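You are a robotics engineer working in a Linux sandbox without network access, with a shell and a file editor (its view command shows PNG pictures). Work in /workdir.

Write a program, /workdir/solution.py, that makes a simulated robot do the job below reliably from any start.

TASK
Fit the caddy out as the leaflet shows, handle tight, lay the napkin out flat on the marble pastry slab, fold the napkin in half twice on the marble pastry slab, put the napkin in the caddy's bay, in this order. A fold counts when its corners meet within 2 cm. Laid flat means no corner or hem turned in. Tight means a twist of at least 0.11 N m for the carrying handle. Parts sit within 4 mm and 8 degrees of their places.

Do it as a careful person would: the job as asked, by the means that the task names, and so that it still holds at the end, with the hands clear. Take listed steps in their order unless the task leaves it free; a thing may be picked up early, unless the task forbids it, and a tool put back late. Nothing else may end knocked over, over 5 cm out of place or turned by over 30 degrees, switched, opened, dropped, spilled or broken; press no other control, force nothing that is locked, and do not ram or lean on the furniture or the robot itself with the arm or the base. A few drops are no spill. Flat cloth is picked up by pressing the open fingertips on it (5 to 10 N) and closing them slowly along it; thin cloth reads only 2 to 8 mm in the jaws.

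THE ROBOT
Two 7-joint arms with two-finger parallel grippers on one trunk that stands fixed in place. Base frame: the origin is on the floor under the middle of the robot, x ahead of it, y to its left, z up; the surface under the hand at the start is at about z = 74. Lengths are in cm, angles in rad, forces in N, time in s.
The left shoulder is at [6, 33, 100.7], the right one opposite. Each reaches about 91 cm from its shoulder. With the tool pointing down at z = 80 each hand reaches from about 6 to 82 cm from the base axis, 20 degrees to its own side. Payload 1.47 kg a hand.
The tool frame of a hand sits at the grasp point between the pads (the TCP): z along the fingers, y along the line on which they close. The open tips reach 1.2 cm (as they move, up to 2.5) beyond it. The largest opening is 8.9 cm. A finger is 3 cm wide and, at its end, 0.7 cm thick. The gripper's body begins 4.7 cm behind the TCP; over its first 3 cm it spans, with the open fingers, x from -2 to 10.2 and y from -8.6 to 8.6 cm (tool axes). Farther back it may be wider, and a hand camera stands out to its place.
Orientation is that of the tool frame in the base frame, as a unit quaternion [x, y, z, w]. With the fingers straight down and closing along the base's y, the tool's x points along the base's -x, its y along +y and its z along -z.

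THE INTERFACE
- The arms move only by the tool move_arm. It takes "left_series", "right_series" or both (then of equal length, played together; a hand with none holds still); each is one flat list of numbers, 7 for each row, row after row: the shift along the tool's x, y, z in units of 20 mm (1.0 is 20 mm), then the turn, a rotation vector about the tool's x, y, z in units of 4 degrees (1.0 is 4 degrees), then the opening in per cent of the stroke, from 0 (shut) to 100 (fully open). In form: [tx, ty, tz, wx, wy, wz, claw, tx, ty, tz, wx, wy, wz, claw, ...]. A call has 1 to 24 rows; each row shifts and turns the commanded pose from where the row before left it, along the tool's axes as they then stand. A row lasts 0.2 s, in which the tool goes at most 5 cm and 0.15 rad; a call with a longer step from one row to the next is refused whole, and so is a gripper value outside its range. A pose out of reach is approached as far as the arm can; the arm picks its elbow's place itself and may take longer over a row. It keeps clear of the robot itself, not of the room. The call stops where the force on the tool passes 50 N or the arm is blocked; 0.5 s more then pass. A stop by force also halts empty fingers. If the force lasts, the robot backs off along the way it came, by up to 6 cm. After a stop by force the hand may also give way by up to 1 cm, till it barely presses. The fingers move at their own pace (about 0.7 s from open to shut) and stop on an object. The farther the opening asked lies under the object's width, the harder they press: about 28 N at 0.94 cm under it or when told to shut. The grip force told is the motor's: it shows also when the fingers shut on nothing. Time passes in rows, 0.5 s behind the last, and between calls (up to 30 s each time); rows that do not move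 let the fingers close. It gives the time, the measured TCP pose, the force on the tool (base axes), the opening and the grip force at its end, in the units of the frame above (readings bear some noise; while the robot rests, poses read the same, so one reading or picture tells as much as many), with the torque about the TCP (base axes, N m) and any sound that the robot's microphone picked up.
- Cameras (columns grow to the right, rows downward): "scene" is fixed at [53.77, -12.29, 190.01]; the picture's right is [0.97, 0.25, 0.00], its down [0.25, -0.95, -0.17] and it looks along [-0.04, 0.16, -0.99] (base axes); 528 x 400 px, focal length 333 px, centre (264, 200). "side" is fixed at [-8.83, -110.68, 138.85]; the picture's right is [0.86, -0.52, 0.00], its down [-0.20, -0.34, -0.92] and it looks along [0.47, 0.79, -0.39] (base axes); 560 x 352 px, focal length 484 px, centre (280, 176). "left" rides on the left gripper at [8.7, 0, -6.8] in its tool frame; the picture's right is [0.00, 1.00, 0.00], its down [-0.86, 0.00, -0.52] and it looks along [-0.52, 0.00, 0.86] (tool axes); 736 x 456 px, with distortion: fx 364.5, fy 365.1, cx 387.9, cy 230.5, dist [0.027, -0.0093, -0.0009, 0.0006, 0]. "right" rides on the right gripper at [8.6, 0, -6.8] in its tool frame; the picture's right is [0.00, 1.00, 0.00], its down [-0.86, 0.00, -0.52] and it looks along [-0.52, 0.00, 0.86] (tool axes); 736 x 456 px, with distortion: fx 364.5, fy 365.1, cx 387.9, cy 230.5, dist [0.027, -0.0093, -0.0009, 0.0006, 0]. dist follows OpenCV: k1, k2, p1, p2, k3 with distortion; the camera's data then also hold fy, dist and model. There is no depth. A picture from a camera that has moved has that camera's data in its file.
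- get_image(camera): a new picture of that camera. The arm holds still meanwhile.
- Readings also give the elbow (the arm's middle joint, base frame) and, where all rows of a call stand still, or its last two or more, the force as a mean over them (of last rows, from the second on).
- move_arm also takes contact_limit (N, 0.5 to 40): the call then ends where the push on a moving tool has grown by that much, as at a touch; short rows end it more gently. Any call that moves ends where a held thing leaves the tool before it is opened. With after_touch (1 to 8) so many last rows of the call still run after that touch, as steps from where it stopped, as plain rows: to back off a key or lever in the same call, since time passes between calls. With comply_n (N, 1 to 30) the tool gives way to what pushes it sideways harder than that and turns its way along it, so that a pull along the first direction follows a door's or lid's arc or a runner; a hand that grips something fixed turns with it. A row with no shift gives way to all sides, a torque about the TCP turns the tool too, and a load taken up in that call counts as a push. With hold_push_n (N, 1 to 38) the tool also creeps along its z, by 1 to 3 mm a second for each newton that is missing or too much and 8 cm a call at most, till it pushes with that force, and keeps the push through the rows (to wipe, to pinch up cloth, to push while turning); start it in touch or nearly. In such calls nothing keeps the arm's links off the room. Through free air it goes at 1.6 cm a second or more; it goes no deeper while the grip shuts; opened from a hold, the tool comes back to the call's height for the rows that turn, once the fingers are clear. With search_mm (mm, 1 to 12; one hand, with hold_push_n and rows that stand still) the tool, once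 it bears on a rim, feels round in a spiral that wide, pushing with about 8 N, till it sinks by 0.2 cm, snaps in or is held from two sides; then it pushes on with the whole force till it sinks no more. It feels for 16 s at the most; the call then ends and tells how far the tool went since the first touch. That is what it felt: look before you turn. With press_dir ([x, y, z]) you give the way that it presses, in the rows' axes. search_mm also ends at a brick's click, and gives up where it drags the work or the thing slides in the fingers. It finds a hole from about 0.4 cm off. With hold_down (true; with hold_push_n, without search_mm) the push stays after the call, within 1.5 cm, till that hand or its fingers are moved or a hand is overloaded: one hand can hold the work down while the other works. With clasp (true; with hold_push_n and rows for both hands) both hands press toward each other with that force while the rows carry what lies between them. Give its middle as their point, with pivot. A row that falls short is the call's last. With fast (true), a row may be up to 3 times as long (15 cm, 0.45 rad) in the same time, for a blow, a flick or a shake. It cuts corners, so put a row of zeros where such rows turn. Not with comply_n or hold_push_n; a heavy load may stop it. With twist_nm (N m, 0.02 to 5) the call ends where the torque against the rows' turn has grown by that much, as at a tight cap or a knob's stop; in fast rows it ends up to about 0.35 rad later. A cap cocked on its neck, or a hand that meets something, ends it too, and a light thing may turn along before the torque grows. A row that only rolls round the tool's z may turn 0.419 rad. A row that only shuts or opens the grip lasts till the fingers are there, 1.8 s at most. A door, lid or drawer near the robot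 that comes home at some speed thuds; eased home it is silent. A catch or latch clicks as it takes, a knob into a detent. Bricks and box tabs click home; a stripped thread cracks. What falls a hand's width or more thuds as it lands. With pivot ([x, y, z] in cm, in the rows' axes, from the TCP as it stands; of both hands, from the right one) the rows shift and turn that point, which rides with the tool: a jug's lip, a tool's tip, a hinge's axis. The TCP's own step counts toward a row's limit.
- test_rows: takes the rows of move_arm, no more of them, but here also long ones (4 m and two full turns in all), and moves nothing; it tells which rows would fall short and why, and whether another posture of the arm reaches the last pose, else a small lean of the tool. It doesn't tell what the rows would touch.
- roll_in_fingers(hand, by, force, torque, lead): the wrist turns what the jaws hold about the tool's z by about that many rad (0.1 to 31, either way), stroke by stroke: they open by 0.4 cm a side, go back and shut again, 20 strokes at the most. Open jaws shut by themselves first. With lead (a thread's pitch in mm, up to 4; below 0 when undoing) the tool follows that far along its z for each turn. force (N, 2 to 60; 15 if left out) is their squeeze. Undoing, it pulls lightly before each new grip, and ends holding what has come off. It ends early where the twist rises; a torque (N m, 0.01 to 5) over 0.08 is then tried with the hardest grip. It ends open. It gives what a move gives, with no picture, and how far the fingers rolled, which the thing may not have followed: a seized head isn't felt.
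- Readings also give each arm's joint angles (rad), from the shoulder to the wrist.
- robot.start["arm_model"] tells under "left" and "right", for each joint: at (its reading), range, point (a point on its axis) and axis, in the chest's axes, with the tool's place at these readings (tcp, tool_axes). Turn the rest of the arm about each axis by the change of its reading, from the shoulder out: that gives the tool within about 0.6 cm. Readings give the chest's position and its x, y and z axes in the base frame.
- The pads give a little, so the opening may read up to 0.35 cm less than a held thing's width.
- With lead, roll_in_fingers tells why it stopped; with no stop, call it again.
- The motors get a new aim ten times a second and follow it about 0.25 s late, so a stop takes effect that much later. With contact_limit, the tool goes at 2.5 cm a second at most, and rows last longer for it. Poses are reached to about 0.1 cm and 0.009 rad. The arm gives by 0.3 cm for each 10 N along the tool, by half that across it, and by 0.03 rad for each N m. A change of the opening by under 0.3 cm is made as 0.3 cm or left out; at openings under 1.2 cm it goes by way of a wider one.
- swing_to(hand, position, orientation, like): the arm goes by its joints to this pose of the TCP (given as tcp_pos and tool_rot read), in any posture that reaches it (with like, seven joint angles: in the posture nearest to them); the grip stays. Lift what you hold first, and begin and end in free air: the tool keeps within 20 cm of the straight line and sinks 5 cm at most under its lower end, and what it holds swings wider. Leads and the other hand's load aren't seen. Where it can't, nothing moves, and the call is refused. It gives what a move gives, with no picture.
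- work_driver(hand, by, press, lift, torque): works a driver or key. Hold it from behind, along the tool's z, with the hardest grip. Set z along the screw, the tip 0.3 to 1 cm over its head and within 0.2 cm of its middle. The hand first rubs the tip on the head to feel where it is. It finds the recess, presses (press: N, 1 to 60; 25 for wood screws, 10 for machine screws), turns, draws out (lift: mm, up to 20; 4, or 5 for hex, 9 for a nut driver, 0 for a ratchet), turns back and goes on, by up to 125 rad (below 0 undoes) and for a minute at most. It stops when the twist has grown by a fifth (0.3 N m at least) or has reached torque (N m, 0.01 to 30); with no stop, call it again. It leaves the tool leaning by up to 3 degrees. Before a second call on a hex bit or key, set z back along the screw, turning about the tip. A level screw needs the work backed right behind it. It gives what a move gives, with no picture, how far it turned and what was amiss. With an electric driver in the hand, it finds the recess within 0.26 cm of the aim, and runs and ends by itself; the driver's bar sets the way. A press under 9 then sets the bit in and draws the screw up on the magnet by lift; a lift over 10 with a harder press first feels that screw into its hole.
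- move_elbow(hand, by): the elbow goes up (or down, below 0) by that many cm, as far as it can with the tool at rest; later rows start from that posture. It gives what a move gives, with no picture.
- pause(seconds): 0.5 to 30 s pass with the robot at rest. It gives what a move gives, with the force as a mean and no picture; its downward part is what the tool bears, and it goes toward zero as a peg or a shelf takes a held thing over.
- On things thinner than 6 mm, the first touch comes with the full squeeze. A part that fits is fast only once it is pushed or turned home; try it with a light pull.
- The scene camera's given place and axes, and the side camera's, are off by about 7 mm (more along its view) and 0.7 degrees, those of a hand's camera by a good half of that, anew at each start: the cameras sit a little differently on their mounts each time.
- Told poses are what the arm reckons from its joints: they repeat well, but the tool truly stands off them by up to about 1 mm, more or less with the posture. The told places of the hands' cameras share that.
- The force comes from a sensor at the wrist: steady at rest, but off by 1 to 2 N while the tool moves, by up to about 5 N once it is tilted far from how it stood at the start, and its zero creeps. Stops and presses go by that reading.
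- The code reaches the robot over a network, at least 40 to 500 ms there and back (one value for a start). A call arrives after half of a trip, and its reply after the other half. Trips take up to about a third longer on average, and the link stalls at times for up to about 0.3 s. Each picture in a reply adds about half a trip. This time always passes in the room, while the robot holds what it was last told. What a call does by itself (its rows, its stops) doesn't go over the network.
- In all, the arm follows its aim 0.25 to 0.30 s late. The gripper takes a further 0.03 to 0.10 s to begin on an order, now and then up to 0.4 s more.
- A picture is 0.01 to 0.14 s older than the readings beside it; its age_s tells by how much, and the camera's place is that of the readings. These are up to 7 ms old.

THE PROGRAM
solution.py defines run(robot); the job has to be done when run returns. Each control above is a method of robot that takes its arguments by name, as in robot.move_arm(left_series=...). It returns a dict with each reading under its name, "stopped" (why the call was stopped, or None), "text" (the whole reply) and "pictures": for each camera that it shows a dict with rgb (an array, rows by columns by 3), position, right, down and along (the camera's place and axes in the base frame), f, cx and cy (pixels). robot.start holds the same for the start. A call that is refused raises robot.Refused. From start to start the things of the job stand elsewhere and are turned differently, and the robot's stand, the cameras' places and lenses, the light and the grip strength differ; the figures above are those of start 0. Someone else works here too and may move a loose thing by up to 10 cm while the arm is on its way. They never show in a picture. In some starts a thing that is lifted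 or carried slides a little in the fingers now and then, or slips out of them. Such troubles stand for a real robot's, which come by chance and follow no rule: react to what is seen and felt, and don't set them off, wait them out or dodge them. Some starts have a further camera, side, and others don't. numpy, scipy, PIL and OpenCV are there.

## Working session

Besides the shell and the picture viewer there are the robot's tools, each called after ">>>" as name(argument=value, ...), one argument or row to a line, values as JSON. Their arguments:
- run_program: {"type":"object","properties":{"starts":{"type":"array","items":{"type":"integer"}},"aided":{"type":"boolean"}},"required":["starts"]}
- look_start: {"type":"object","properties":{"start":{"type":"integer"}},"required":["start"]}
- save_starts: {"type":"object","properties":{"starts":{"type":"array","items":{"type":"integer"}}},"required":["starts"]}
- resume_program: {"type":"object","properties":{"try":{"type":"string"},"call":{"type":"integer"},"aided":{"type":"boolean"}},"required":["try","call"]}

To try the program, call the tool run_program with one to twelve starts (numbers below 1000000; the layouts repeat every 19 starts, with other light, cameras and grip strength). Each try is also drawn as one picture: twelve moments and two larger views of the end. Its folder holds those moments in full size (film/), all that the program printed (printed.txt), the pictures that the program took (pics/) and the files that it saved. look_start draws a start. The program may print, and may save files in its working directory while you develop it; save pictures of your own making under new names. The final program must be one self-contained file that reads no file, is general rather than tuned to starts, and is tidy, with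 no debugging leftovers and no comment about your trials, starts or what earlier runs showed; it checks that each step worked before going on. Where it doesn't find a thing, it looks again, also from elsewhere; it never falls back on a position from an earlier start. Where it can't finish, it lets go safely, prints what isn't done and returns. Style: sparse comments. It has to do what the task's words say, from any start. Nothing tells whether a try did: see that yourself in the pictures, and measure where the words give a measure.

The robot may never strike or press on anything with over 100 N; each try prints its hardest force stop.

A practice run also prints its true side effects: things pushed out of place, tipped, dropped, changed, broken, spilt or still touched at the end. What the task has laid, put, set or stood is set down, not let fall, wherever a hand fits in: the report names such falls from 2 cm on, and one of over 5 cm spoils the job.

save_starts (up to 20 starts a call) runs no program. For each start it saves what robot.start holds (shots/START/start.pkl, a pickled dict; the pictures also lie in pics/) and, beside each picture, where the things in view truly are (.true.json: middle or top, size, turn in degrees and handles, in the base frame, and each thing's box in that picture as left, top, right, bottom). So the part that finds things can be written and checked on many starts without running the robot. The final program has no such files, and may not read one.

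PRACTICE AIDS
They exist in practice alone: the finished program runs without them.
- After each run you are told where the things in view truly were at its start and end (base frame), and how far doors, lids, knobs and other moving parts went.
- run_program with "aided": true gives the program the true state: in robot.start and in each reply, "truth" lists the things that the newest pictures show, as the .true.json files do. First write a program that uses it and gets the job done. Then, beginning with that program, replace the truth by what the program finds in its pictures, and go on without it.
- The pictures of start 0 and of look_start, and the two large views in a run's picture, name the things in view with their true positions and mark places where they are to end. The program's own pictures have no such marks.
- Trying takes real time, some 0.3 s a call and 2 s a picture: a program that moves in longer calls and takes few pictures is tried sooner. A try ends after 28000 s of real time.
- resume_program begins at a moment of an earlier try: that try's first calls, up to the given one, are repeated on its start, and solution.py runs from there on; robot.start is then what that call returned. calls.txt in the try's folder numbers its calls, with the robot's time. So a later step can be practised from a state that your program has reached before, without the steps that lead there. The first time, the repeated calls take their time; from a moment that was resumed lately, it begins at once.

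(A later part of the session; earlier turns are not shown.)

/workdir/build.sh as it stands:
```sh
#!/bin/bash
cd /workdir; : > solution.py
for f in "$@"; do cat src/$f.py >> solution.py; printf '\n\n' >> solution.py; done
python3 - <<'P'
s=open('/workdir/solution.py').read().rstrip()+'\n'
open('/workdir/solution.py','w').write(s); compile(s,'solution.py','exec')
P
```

```bash
cd /workdir; wc -l src/*.py; cat c.sh; cat src/cloth_do.py
```

```text
   439 src/cloth_do.py
   192 src/cloth_see.py
   432 src/core.py
    31 src/dbg.py
    30 src/dbgc.py
    32 src/exp1.py
    28 src/exp10.py
    16 src/exp2.py
    13 src/exp3.py
    47 src/exp4.py
     9 src/exp5.py
    21 src/exp6.py
    19 src/exp7.py
    34 src/exp8.py
    18 src/exp9.py
   354 src/old_cloth_do.py
   379 src/parts_do.py
   236 src/parts_see.py
    13 src/res.py
   182 src/room.py
   165 src/survey.py
   162 src/xlib.py
  2852 total
./build.sh core survey room parts_see parts_do cloth_see cloth_do dbg dbgc exp7
# ---------------------------------------------------------------- handling the napkin

PINCH, LOOSE = 45.0, 25.0
INSET, HEM_DEPTH, FRONT = 2.2, 0.4, 2.0
RIDGE_LEANS = np.linspace(-0.36, 0.36, 7)
CRUMPLED, FLAT, HALVED, QUARTERED, STOWED = range(5)


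class Hold:
    """A way to take the napkin by an edge, with one hand or with two that stand `span` apart.

    Its frame lies between the shut fingertips, with x outward over the edge. The cloth is then drawn along x
    (sense 1) or against it (sense -1, which turns it over). With a tilt the outer finger scoops the edge up.
    """

    def __init__(self, kind, edge, out, depth, span=0.0, sense=1, tilt=0.0, opening=PINCH, layers=1):
        self.kind, self.frame = kind, Rect(edge - depth * out, bearing(out))
        self.points = np.array([(0, span / 2), (0, -span / 2)] if span else [(0, 0)], float)
        self.depth, self.sense, self.tilt, self.opening = depth, sense, tilt, opening
        self.thinnest = 0.06 if layers == 1 else 0.28

    def spreading(self, outline, needs):
        """Notes the outline that the lay should give, and the pairs of places that the next step will need."""
        self.outline = np.multiply(outline, (self.sense, 1.0))
        self.needs = [np.multiply(pairs, (self.sense, 1.0)) for pairs in needs]
        self.hang = abs(self.outline[:, 0]).max()
        return self


def sheet(aside=0.0):
    return Rect((FRONT - SIDE / 2, aside), 0, (SIDE, SIDE)).corners()


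def by_tip(place, out, depth, sense):
    end = FRONT - SIDE * math.sqrt(2)
    return Hold("tip", place, out, depth, sense=sense).spreading(
        [(FRONT, 0), (end + 15, 12), (end, 0), (end + 15, -12)],
        [[[(end + 3, 0), (end + 13, 10 * side)] for side in (-1, 1)]])


def by_hem(hem, depth, sense):
    whole, span = hem.length > SIDE - 3.5, min(hem.length, SIDE) - 2 * INSET
    hold = Hold("hem" if whole else "part", hem.ends.mean(0), -hem.inward, depth, span, sense)
    if whole:
        a, b, c, d = Rect((FRONT - SIDE / 2, 0), 0, [SIDE - 2 * INSET] * 2).corners()
        return hold.spreading(sheet(), [[(a, b), (c, d)], [(b, c), (d, a)]])
    side = 1 if hem.corner[1] > hem.corner[0] else -1
    near = side * (span / 2 + INSET)
    return hold.spreading(sheet(near - side * SIDE / 2), [[[(FRONT - INSET, near), (FRONT - SIDE + INSET, near)]]])


def edges_of(shape):
    corners = shape.corners()
    return [Hem(start, end) for start, end in zip(corners, np.roll(corners, -1, 0))]


def ways_to_spread(cloth, depth):
    """Holds that may open the napkin further, each with its worth."""
    hems = [(20 + 5 * sum(hem.corner) if hem.length > SIDE - 3.5 else 0.55 * hem.length - 1 + 3 * sum(hem.corner), hem)
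            for hem in cloth.hems if hem.length > 13]
    if cloth.area > 0.85 * SIDE ** 2:
        for hem in edges_of(cloth.shape):
            gaps = np.linalg.norm(cloth.outline[:, None] - np.linspace(*hem.ends, 7), axis=-1).min(0)
            hems.append((31 - 3 * (gaps[0] + gaps[-1]) - 2 * gaps[1:-1].max(), hem))
    for sense in (1, -1):
        for worth, hem in hems:
            yield worth, by_hem(hem, HEM_DEPTH + depth / 3, sense)
        for likeness, place, out in cloth.tips():
            yield 5 * likeness + 0.3 * (norm(place - cloth.centre) - 20), by_tip(place, out, 2.0 + depth, sense)


class Napkin:
    """Lays the napkin out, folds it twice and stows it; a look after each move tells how far it has come.

    A path is a list of (frame of the hold, height of the fingertips, key); the hands' leans are chosen at whole keys.
    """

    def __init__(self, rig, room, slab, caddy):
        self.rig, self.room, self.slab, self.caddy = rig, room, slab, caddy
        self.table = Rect(slab.centre + (4, 4), slab.angle, slab.size + 8)
        self.bay = Rect(caddy.world(BAY_CENTRE), caddy.angle, BAY)
        self.centre, self.spine = slab.centre + (10, 0), None
        self.stage, self.idle, self.widest = CRUMPLED, 0, 0.0
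        self.chance, self.eases = np.random.default_rng(0), {}

    def floor(self, xy):
        return self.rig.table + (CADDY_TOP - BAY_DEPTH) * (self.caddy.margin(xy) > 0)

    def look(self):
        rig, slab = self.rig, self.slab
        height = 52 if self.stage < HALVED else 40
        for spot in (self.centre, slab.centre, self.bay.centre, slab.centre + (20, 0), slab.centre + (20, 30)):
            hand, other = HANDS[::1 if spot[1] > 8 else -1]
            self.room.park(other)
            views, aim, cloth = [], spot, None
            while len(views) < 3 and (cloth is None or len(cloth.cut)):
                out = ray(rig.outward(hand, aim))
                views.append(self.room.view(hand, aim + 4 * out, height, -4 * out))
                try:
                    cloth = Cloth(views, spot, self.floor(spot) + (0.2, 0.5, 0.8, 0.8)[self.stage], slab)
                except Failed:
                    break
                spot = self.centre = cloth.centre
                aim = (spot + cloth.cut.mean(0)) / 2 if len(cloth.cut) else spot
            if hand == "left":
                self.room.park(hand)
            if cloth:
                return cloth
        raise Failed("the napkin was not found")

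    # -------- planning

    def grips(self, hold, hands, frame, z):
        """Fingertips, heading and wrist angle of each hand when the hold stands at `frame`."""
        grips = {}
        for hand, (point, side) in hands.items():
            before, tips = hold.frame.world(point), at(frame.world(point), z)
            start, spin = hold.frame.angle + side, wrap(frame.angle - hold.frame.angle)
            outward = self.rig.outward(hand, before)
            wrist = wrap(start - outward) + spin - wrap(self.rig.outward(hand, tips) - outward)
            grips[hand] = tips, start + spin, wrist
        return grips

    def posture(self, hold, hands, frame, z):
        """The room left and the hands' axes. On the table the fingers lean only along the edge."""
        taking, height = frame is hold.frame, z - self.floor(frame.centre)

        def leans(hand, tips, heading):
            ways = np.outer(RIDGE_LEANS, ray(heading)) - taking * hold.tilt * ray(frame.angle)
            if not taking:
                most = 0.2 + 0.07 * min(height, 15)
                ways = np.concatenate([ways, np.outer(np.linspace(0.1, most, 6), ray(self.rig.outward(hand, tips)))])
            return np.stack([np.linalg.norm(ways, axis=1), np.arctan2(ways[:, 1], ways[:, 0])], 1)

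        front = finger_shape(hold.opening / 100 * STROKE * (1 + bool(hold.tilt)) if taking else 1.5)
        return self.room.postures(self.grips(hold, hands, frame, z), leans, front, 5.0 if height < 5 else 0.5)

    def shares(self, hold):
        """The ways to share out a hold among the hands as (room left, hands), best first."""
        ways = [dict(zip(hands, zip(hold.points, sides))) for hands in itertools.permutations(HANDS, len(hold.points))
                for sides in itertools.product((np.pi / 2, -np.pi / 2), repeat=len(hands))]
        ways = [(self.posture(hold, hands, hold.frame, self.floor(hold.frame.centre))[0], hands) for hands in ways]
        return sorted(ways, key=lambda way: -way[0])

    def ease(self, first, second):
        """How well the hands can take hold at two places."""
        key = frozenset(map(tuple, np.round([first, second])))
        if key not in self.eases:
            hold = Hold("", (first + second) / 2, across(unit(first - second)), 0, norm(first - second))
            self.eases[key] = self.shares(hold)[0][0] - 2.5 * unit(first - second)[0] ** 2
        return self.eases[key]

    def lays(self, hold):
        """Paths that hang the napkin up and draw it out on the slab, each with its merit."""
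        area, least, ample = (self.slab, 1.3, 1.0) if hold.kind == "hem" else (self.table, 0.0, 3.5)
        middle, back = hold.outline.mean(0), np.array([-hold.sense, 0])
        rim = np.concatenate(np.linspace(hold.outline, np.roll(hold.outline, 1, 0), 4, False))
        passed = np.concatenate([rim, rim + 2.5 * back])
        places = self.slab.centre + lattice(*[np.arange(-14.5, 14.6, 1.0)] * 2)
        for angle in self.slab.angle + np.radians(np.arange(0, 360, 90 if hold.kind == "hem" else 15)):
            turned, spin = Rect((0, 0), angle), abs(wrap(angle - hold.frame.angle))
            if spin > 1.9:
                continue
            centres = places - turned.world(middle)
            swept = at(centres[:, None] + turned.world(passed), self.rig.table)
            room = np.min([area.margin(centres[:, None] + turned.world(hold.outline)).min(1) - least,
                           self.table.margin(centres[:, None] + turned.world(hold.points + (hold.hang + 5) * back)).min(1) - 2,
                           self.room.distance(swept).min(1) - 0.1, -self.caddy.margin(swept).max(1) - 1.5], 0)
            merit = (np.sqrt(np.clip(room, 0, ample)) - 0.2 * spin
                     - 0.1 * np.linalg.norm(places - self.rig.shoulder["left"][:2], axis=1))
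            merit[room < 0] = -np.inf
            for _ in range(10 if hold.kind == "hem" else 4):
                best = np.argmax(merit)
                if merit[best] > -np.inf:
                    goal = Rect(centres[best], angle)
                    ease = max(min(self.ease(*goal.world(pair)) for pair in pairs) for pairs in hold.needs)
                    yield 6 + merit[best] + max(ease, -5), self.drawn_out(hold, goal)
                merit[np.linalg.norm(places - places[best], axis=1) < 0.9 + 0.6 * ample] = -np.inf

    def drawn_out(self, hold, goal):
        run, top, source = hold.hang + 5, hold.hang + 2, self.floor(hold.frame.centre)
        over = source > self.rig.table
        spin = wrap(goal.angle - hold.frame.angle)
        shift = goal.world((-hold.sense * run, 0)) - hold.frame.centre
        path = [(Rect(hold.frame.centre + ramp(t, 0.4 * over, 1) * shift, hold.frame.angle + ramp(t, 0.33, 1) * spin),
                 source + (self.rig.table + top + 4 * over - source) * ramp(t, 0, 0.6 - 0.2 * over), t)
                for t in np.linspace(0, 1, 11)[1:]]
        slope = np.array([(0, 3.2), (3, 4.2), (hold.hang - 4, hold.hang - 3), (run, top)]).T
        return path + [(Rect(goal.world((-hold.sense * left, 0)), goal.angle), self.rig.table + np.interp(left, *slope),
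                        2 - left / run) for left in np.linspace(run, 0, math.ceil(run / 3) + 1)[1:]]

    def arc(self, hold, run):
        """The path that carries an edge over and lays it on the opposite one."""
        path = []
        for t in np.linspace(0, 1, 13)[1:]:
            height = 12.5 * (0.7 * (1 - abs(2 * t - 1)) + 0.3 * abs(math.sin(np.pi * t)) ** 0.7)
            height = height if t <= 0.5 else 2.5 + 0.8 * height
            path.append((Rect(hold.frame.world((-t * run, 0)), hold.frame.angle), self.rig.table + height, 2 * t))
        return path

    def into_bay(self, hold):
        """Paths that let the hanging packet trail over the caddy's side wall and down into the bay."""
        source, floor = self.floor(hold.frame.centre), self.floor(self.bay.centre)
        lift = [(Rect(hold.frame.world((-back, 0)), hold.frame.angle), source + height, key)
                for back, height, key in ((2, 7, 1), (7, 14, 1.4), (12, 17, 1.7))]
        for angle, cruise in itertools.product(self.bay.angle + np.array([0, np.pi]), (23, 33)):
            start, spin = lift[-1][0].centre, wrap(angle - hold.frame.angle)
            end = self.bay.centre - 16 * ray(angle)
            flight = [(Rect(start + t * (end - start), hold.frame.angle + t * spin), self.rig.table + cruise, 2 + t)
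                      for t in np.linspace(0, 1, 9)]
            lowest = np.array([at(frame.world([(0, -8), (0, 0), (0, 8)]), z - 16) for frame, z, _ in flight])
            descent = [(Rect(self.bay.centre + ahead * ray(angle), angle), floor + height, key) for ahead, height, key in
                       ((-16, 18, 4), (-13, 16.2, 4.3), (-8, 14.5, 4.6), (-3, 12, 5), (2, 8, 5.5), (6.5, 2.5, 6))]
            if self.room.distance(lowest).min() > 2.0:
                yield -0.1 * (cruise - 23) - 0.3 * abs(spin), lift + flight + descent

    def route(self, hold, hands, path, least):
        """The room left on a path, and the hands' poses along it from the pinch on."""
        path = [(hold.frame, self.floor(hold.frame.centre), 0)] + path
        postures = []
        for frame, z, _ in [point for point in path if abs(point[2] - round(point[2])) < 1e-6][::-1]:
            postures.insert(0, self.posture(hold, hands, frame, z))
            if postures[0][0] <= least:
                return least, None
        stations, score = [{} for _ in path], min(posture[0] for posture in postures)
        for hand in hands:
            swings = np.array([split(posture[1][hand])[0] for posture in postures])
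            for station, (frame, z, key) in zip(stations, path):
                tips, heading, _ = self.grips(hold, hands, frame, z)[hand]
                axes = turn([np.interp(key, range(len(swings)), column) for column in swings.T]) @ tool(heading)
                station[hand] = tips - TIP * axes[:, 2], axes
            positions, axes = (np.array(column) for column in zip(*[station[hand] for station in stations]))
            score = min(score, self.room.margins(hand, positions, axes, finger_shape(0)).min() + 0.5)
        return score, stations

    def leaving(self, station, way, ahead, up, grip):
        return {hand: (*self.rig.in_reach(hand, position + at(ahead * way, up), axes), grip)
                for hand, (position, axes, *_) in station.items()}

    def doable(self, stations, way):
        rig = self.rig
        order = sorted(HANDS[::-1], key=lambda hand: hand in stations[0])
        before = [{hand: rig.in_reach(hand, stations[0][hand][0] + 9 * UP, stations[0][hand][1])
                   if hand in stations[0] else rig.parked(hand)} for hand in order]
        after = [self.leaving(stations[-1], way, 3, 4, None), {"left": rig.parked("left")}]
        return rig.possible(before + stations + after)

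    def choose(self, options, paths, test=True):
        """The best of the (worth, hold) options that can be done, as (merit, hold, path, stations)."""
        best = (-np.inf,)
        for worth, hold in sorted(options, key=lambda option: -option[0]):
            shares = self.shares(hold) if worth + 3 * AMPLE + 2 > best[0] else [(0, None)]
            for merit, path in sorted(paths(hold) if shares[0][0] > 0 else [], key=lambda option: -option[0]):
                for bound, hands in shares:
                    least = max((best[0] + 0.1 - worth - merit) / 2, 0)
                    score, stations = self.route(hold, hands, path, least) if bound > least else (least, None)
                    if score > least and (not test or self.doable(stations, hold.sense * ray(path[-1][0].angle))):
                        best = worth + merit + 2 * score, hold, path, stations
        return best

    # -------- moving

    def hover(self, station, opening):
        for hand in sorted(HANDS[::-1], key=lambda hand: hand in station):
            if hand in station:
                self.room.reach(hand, (station[hand][0] + 3 * UP, station[hand][1]), opening)
            else:
                self.room.park(hand)

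    def pinch(self, hold, station):
        """Presses the open fingertips on the cloth and closes them slowly."""
        rig = self.rig
        self.hover(station, hold.opening)
        rig.move([{hand: (position + 0.4 * UP, axes) for hand, (position, axes) in station.items()}],
                 step=1.0, contact_limit=4)
        for grips in ([hold.opening] * 4, [*np.linspace(hold.opening, 0, 7), 0, 0]):
            with suppress(Slipped):
                rig.play({hand: [[0] * 6 + [grip] for grip in grips] for hand in station}, hold_push_n=7)

    def scoop(self, hold, station):
        """Pins the cloth with the inner finger while the outer one sweeps the edge up against it."""
        rig, floor = self.rig, self.floor(hold.frame.centre)

        def pose(hand, grip, height):
            position, axes = station[hand]
            width = max(grip / 100 * STROKE, 0.3)
            out = axes[:, 1] * np.sign(axes[:2, 1] @ ray(hold.frame.angle))
            heel = tip_length(width) * axes[2, 2] + (width / 2 + 0.7) * out[2] - FINGER * abs(axes[2, 0])
            return at(position + (TIP - tip_length(width)) * axes[:, 2] + width / 2 * out, floor + height - heel), axes

        self.hover({hand: pose(hand, hold.opening, 0) for hand in station}, hold.opening)
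        sink, forces = 0.27 if hold.tilt < 0.3 else 0.1, []
        for height in (0.4, -sink):
            rig.move([{hand: pose(hand, hold.opening, height) for hand in station} | {"rows": 2}])
            rig.call("pause", seconds=0.5)
            forces.append({hand: rig.force(hand)[2] for hand in station})
        grips, rows = [*np.linspace(hold.opening, 0, 11)[1:], 0, 0], {}
        for hand, (_, axes) in station.items():
            height = np.clip(0.03 * (forces[1][hand] - forces[0][hand]) - sink, -0.21, 0.21) - sink
            positions = [pose(hand, hold.opening, -sink)[0]] + [pose(hand, grip, height)[0] for grip in grips]
            rows[hand] = [[*(shift @ axes / 2), 0, 0, 0, grip] for shift, grip in zip(np.diff(positions, axis=0), grips)]
        with suppress(Slipped):
            rig.play(rows)
        log(rig, 'scoop', [forces[1][h] - forces[0][h] for h in station], [rig.force(h)[2] - forces[0][h] for h in station])

    def holding(self, hold, hands):
        log(self.rig, 'widths', [self.rig.width(h) for h in hands])
        return all(self.rig.width(hand) > hold.thinnest for hand in hands)

    def glide(self, stations, step):
        """Moves on through the stations, also after a slip."""
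        try:
            self.rig.move(stations, step)
        except Slipped:
            gaps = [sum(norm(pose[0] - self.rig.pose(hand)[0]) for hand, pose in station.items()) for station in stations]
            self.glide(stations[int(np.argmin(gaps)):], step)

    def let_go(self, way):
        """Opens the fingers a little above the surface and draws them off, so that the edge falls flat."""
        rig = self.rig
        station = {hand: rig.pose(hand) for hand in HANDS if rig.grip[hand] < 5}
        station = {hand: (at(position, max(position[2], self.floor(position) + TIP + 2)), axes)
                   for hand, (position, axes) in station.items()}
        if station:
            self.glide([station], 2)
            with suppress(Slipped):
                rig.move([{hand: (None, None, LOOSE) for hand in station} | {"rows": 3}])
            rig.move([self.leaving(station, way, 3, 4, LOOSE)], step=2)

    def put_down(self):
        """Lowers what is still held until the fingers bear, and lets go."""
        rig = self.rig
        for hand in HANDS:
            position = rig.pose(hand)[0]
            if rig.grip[hand] < 5 and rig.width(hand) > 0.06:
                with suppress(Halted):
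                    rig.go(hand, (at(position, self.floor(position) + TIP + 3),), step=0.5, contact_limit=4)
        self.let_go(np.zeros(2))

    def carry(self, hold, path, stations):
        (self.scoop if hold.tilt else self.pinch)(hold, stations[0])
        hands, way, step = list(stations[0]), ray(hold.frame.angle), 3.0 if hold.tilt else 4.5
        trial = 3 + (hold.kind == "stow")
        if self.holding(hold, hands):
            self.glide(stations[1:trial], step)
            if self.holding(hold, hands):
                hung = next(i for i, (_, _, key) in enumerate(path, 2) if key > (3.99 if hold.kind == "stow" else 0.99))
                self.glide(stations[trial:hung], step)
                if hold.sense > 0 or not hold.tilt:
                    self.rig.call("pause", seconds=1.0)
                self.glide(stations[hung:], 2.0 if hold.kind == "stow" else step)
                self.holding(hold, hands)
                way = hold.sense * ray(path[-1][0].angle)
                self.centre = path[-1][0].centre - {"fold": 6, "stow": 6, "tip": 20}.get(hold.kind, 14) * way
                self.spine = way if hold.kind == "stow" else -way
            else:
                self.glide([{hand: (position + 2.5 * UP, axes) for hand, (position, axes) in station.items()}
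                            for station in stations[trial - 2::-1]], step)
        self.let_go(way)

    def attempt(self, options, paths):
        """Does the best of the options; tells whether there was one."""
        t = time.process_time()
        plan = self.choose(options, paths)[1:]
        log_plan(self, plan, options, t)
        if plan:
            try:
                self.carry(*plan)
            except Halted as halt:
                log(self.rig, 'HALT', halt)
                self.put_down()
        return bool(plan)

    # -------- the steps

    def spread(self, cloth):
        packet = cloth.area < 0.6 * SIDE ** 2 and max(cloth.flaws) < 2.5
        stuck = packet or self.idle % 4 == 3 and cloth.area < 0.85 * SIDE ** 2
        options = [(worth + min(self.idle, 4) * self.chance.normal(), hold)
                   for worth, hold in ways_to_spread(cloth, self.idle % 3 * 0.8) if not stuck or hold.kind == "tip"]
        if not self.attempt(options, self.lays):
            outs = [ray(angle) for angle in np.arange(0, 2 * np.pi, 0.7)]
            self.attempt([(0, by_tip(cloth.outline[np.argmax(cloth.outline @ out)], out, 3.0, 1)) for out in outs], self.lays)

    def fold(self, cloth):
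        options = []
        for edge in edges_of(cloth.shape):
            hold = Hold("fold", edge.ends.mean(0), -edge.inward, 2.4, edge.length - 5.4, -1, 0.03, 35)
            options.append((3 * edge.inward @ -ray(self.slab.angle), hold))
        return self.attempt(options, lambda hold: [(0, self.arc(hold, self.length(cloth, hold) - 4.7))])

    @staticmethod
    def length(cloth, hold):
        return cloth.shape.size[np.argmax(abs(cloth.shape.axes @ ray(hold.frame.angle)))]

    def fold_again(self, cloth):
        options = []
        for edge in sorted(edges_of(cloth.shape), key=lambda edge: edge.length)[:2]:
            prospect = self.choose([(0, self.by_spine(cloth.shape.centre, -edge.inward))], self.into_bay, False)[0]
            place = edge.ends.mean(0) + 0.8 * (0, 1, -1)[self.idle % 3] * edge.way
            options.append((max(prospect, -10), Hold("fold", place, -edge.inward, 3.3, 0, -1, 0.03, layers=2)))
        return self.attempt(options, lambda hold: [(0, self.arc(hold, self.length(cloth, hold) - 7.6))])

    @staticmethod
    def by_spine(middle, out):
        return Hold("stow", middle, out, 1.6, tilt=0.55, opening=38, layers=2)

    def stow(self, cloth):
        edge = min(edges_of(cloth.shape), key=lambda edge: edge.inward @ self.spine)
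        return self.attempt([(0, self.by_spine(edge.ends.mean(0), -edge.inward))], self.into_bay)

    def shows(self, stage, cloth):
        """Whether the napkin lies as it should at a stage."""
        place, margin = (self.bay, -0.3) if stage == STOWED else (self.slab, 0.3)
        if len(cloth.cut) or place.margin(cloth.outline).min() < margin:
            return False
        if stage == FLAT:
            return cloth.sides.min() > SIDE - 1.6 and max(cloth.flaws) < 1.3
        size = (SIDE / 2, SIDE if stage == HALVED else SIDE / 2)
        return abs(np.sort(cloth.shape.size) - size).max() < 1.2 and max(cloth.flaws) < 1.5

    def do(self):
        for _ in range(MOVES):
            cloth = self.look()
            stage = next((stage for stage in (self.stage + 1, self.stage, FLAT) if stage and self.shows(stage, cloth)), CRUMPLED)
            gained = stage != self.stage or cloth.area > self.widest + 30
            self.widest = cloth.area if stage != self.stage else max(self.widest, cloth.area)
            self.stage, self.idle = stage, 0 if gained else self.idle + 1
            log(self.rig, 'STAGE', stage, self.idle)
            if stage == STOWED:
                return
            step = (None, self.fold, self.fold_again, self.stow)[stage]
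            if not (step and self.idle < 4 and step(cloth)):
                self.stage = CRUMPLED
                self.spread(cloth)
        raise Failed("the napkin is not " + ("laid flat", "folded", "folded a second time", "in the bay")[self.stage])


MOVES = 16
```

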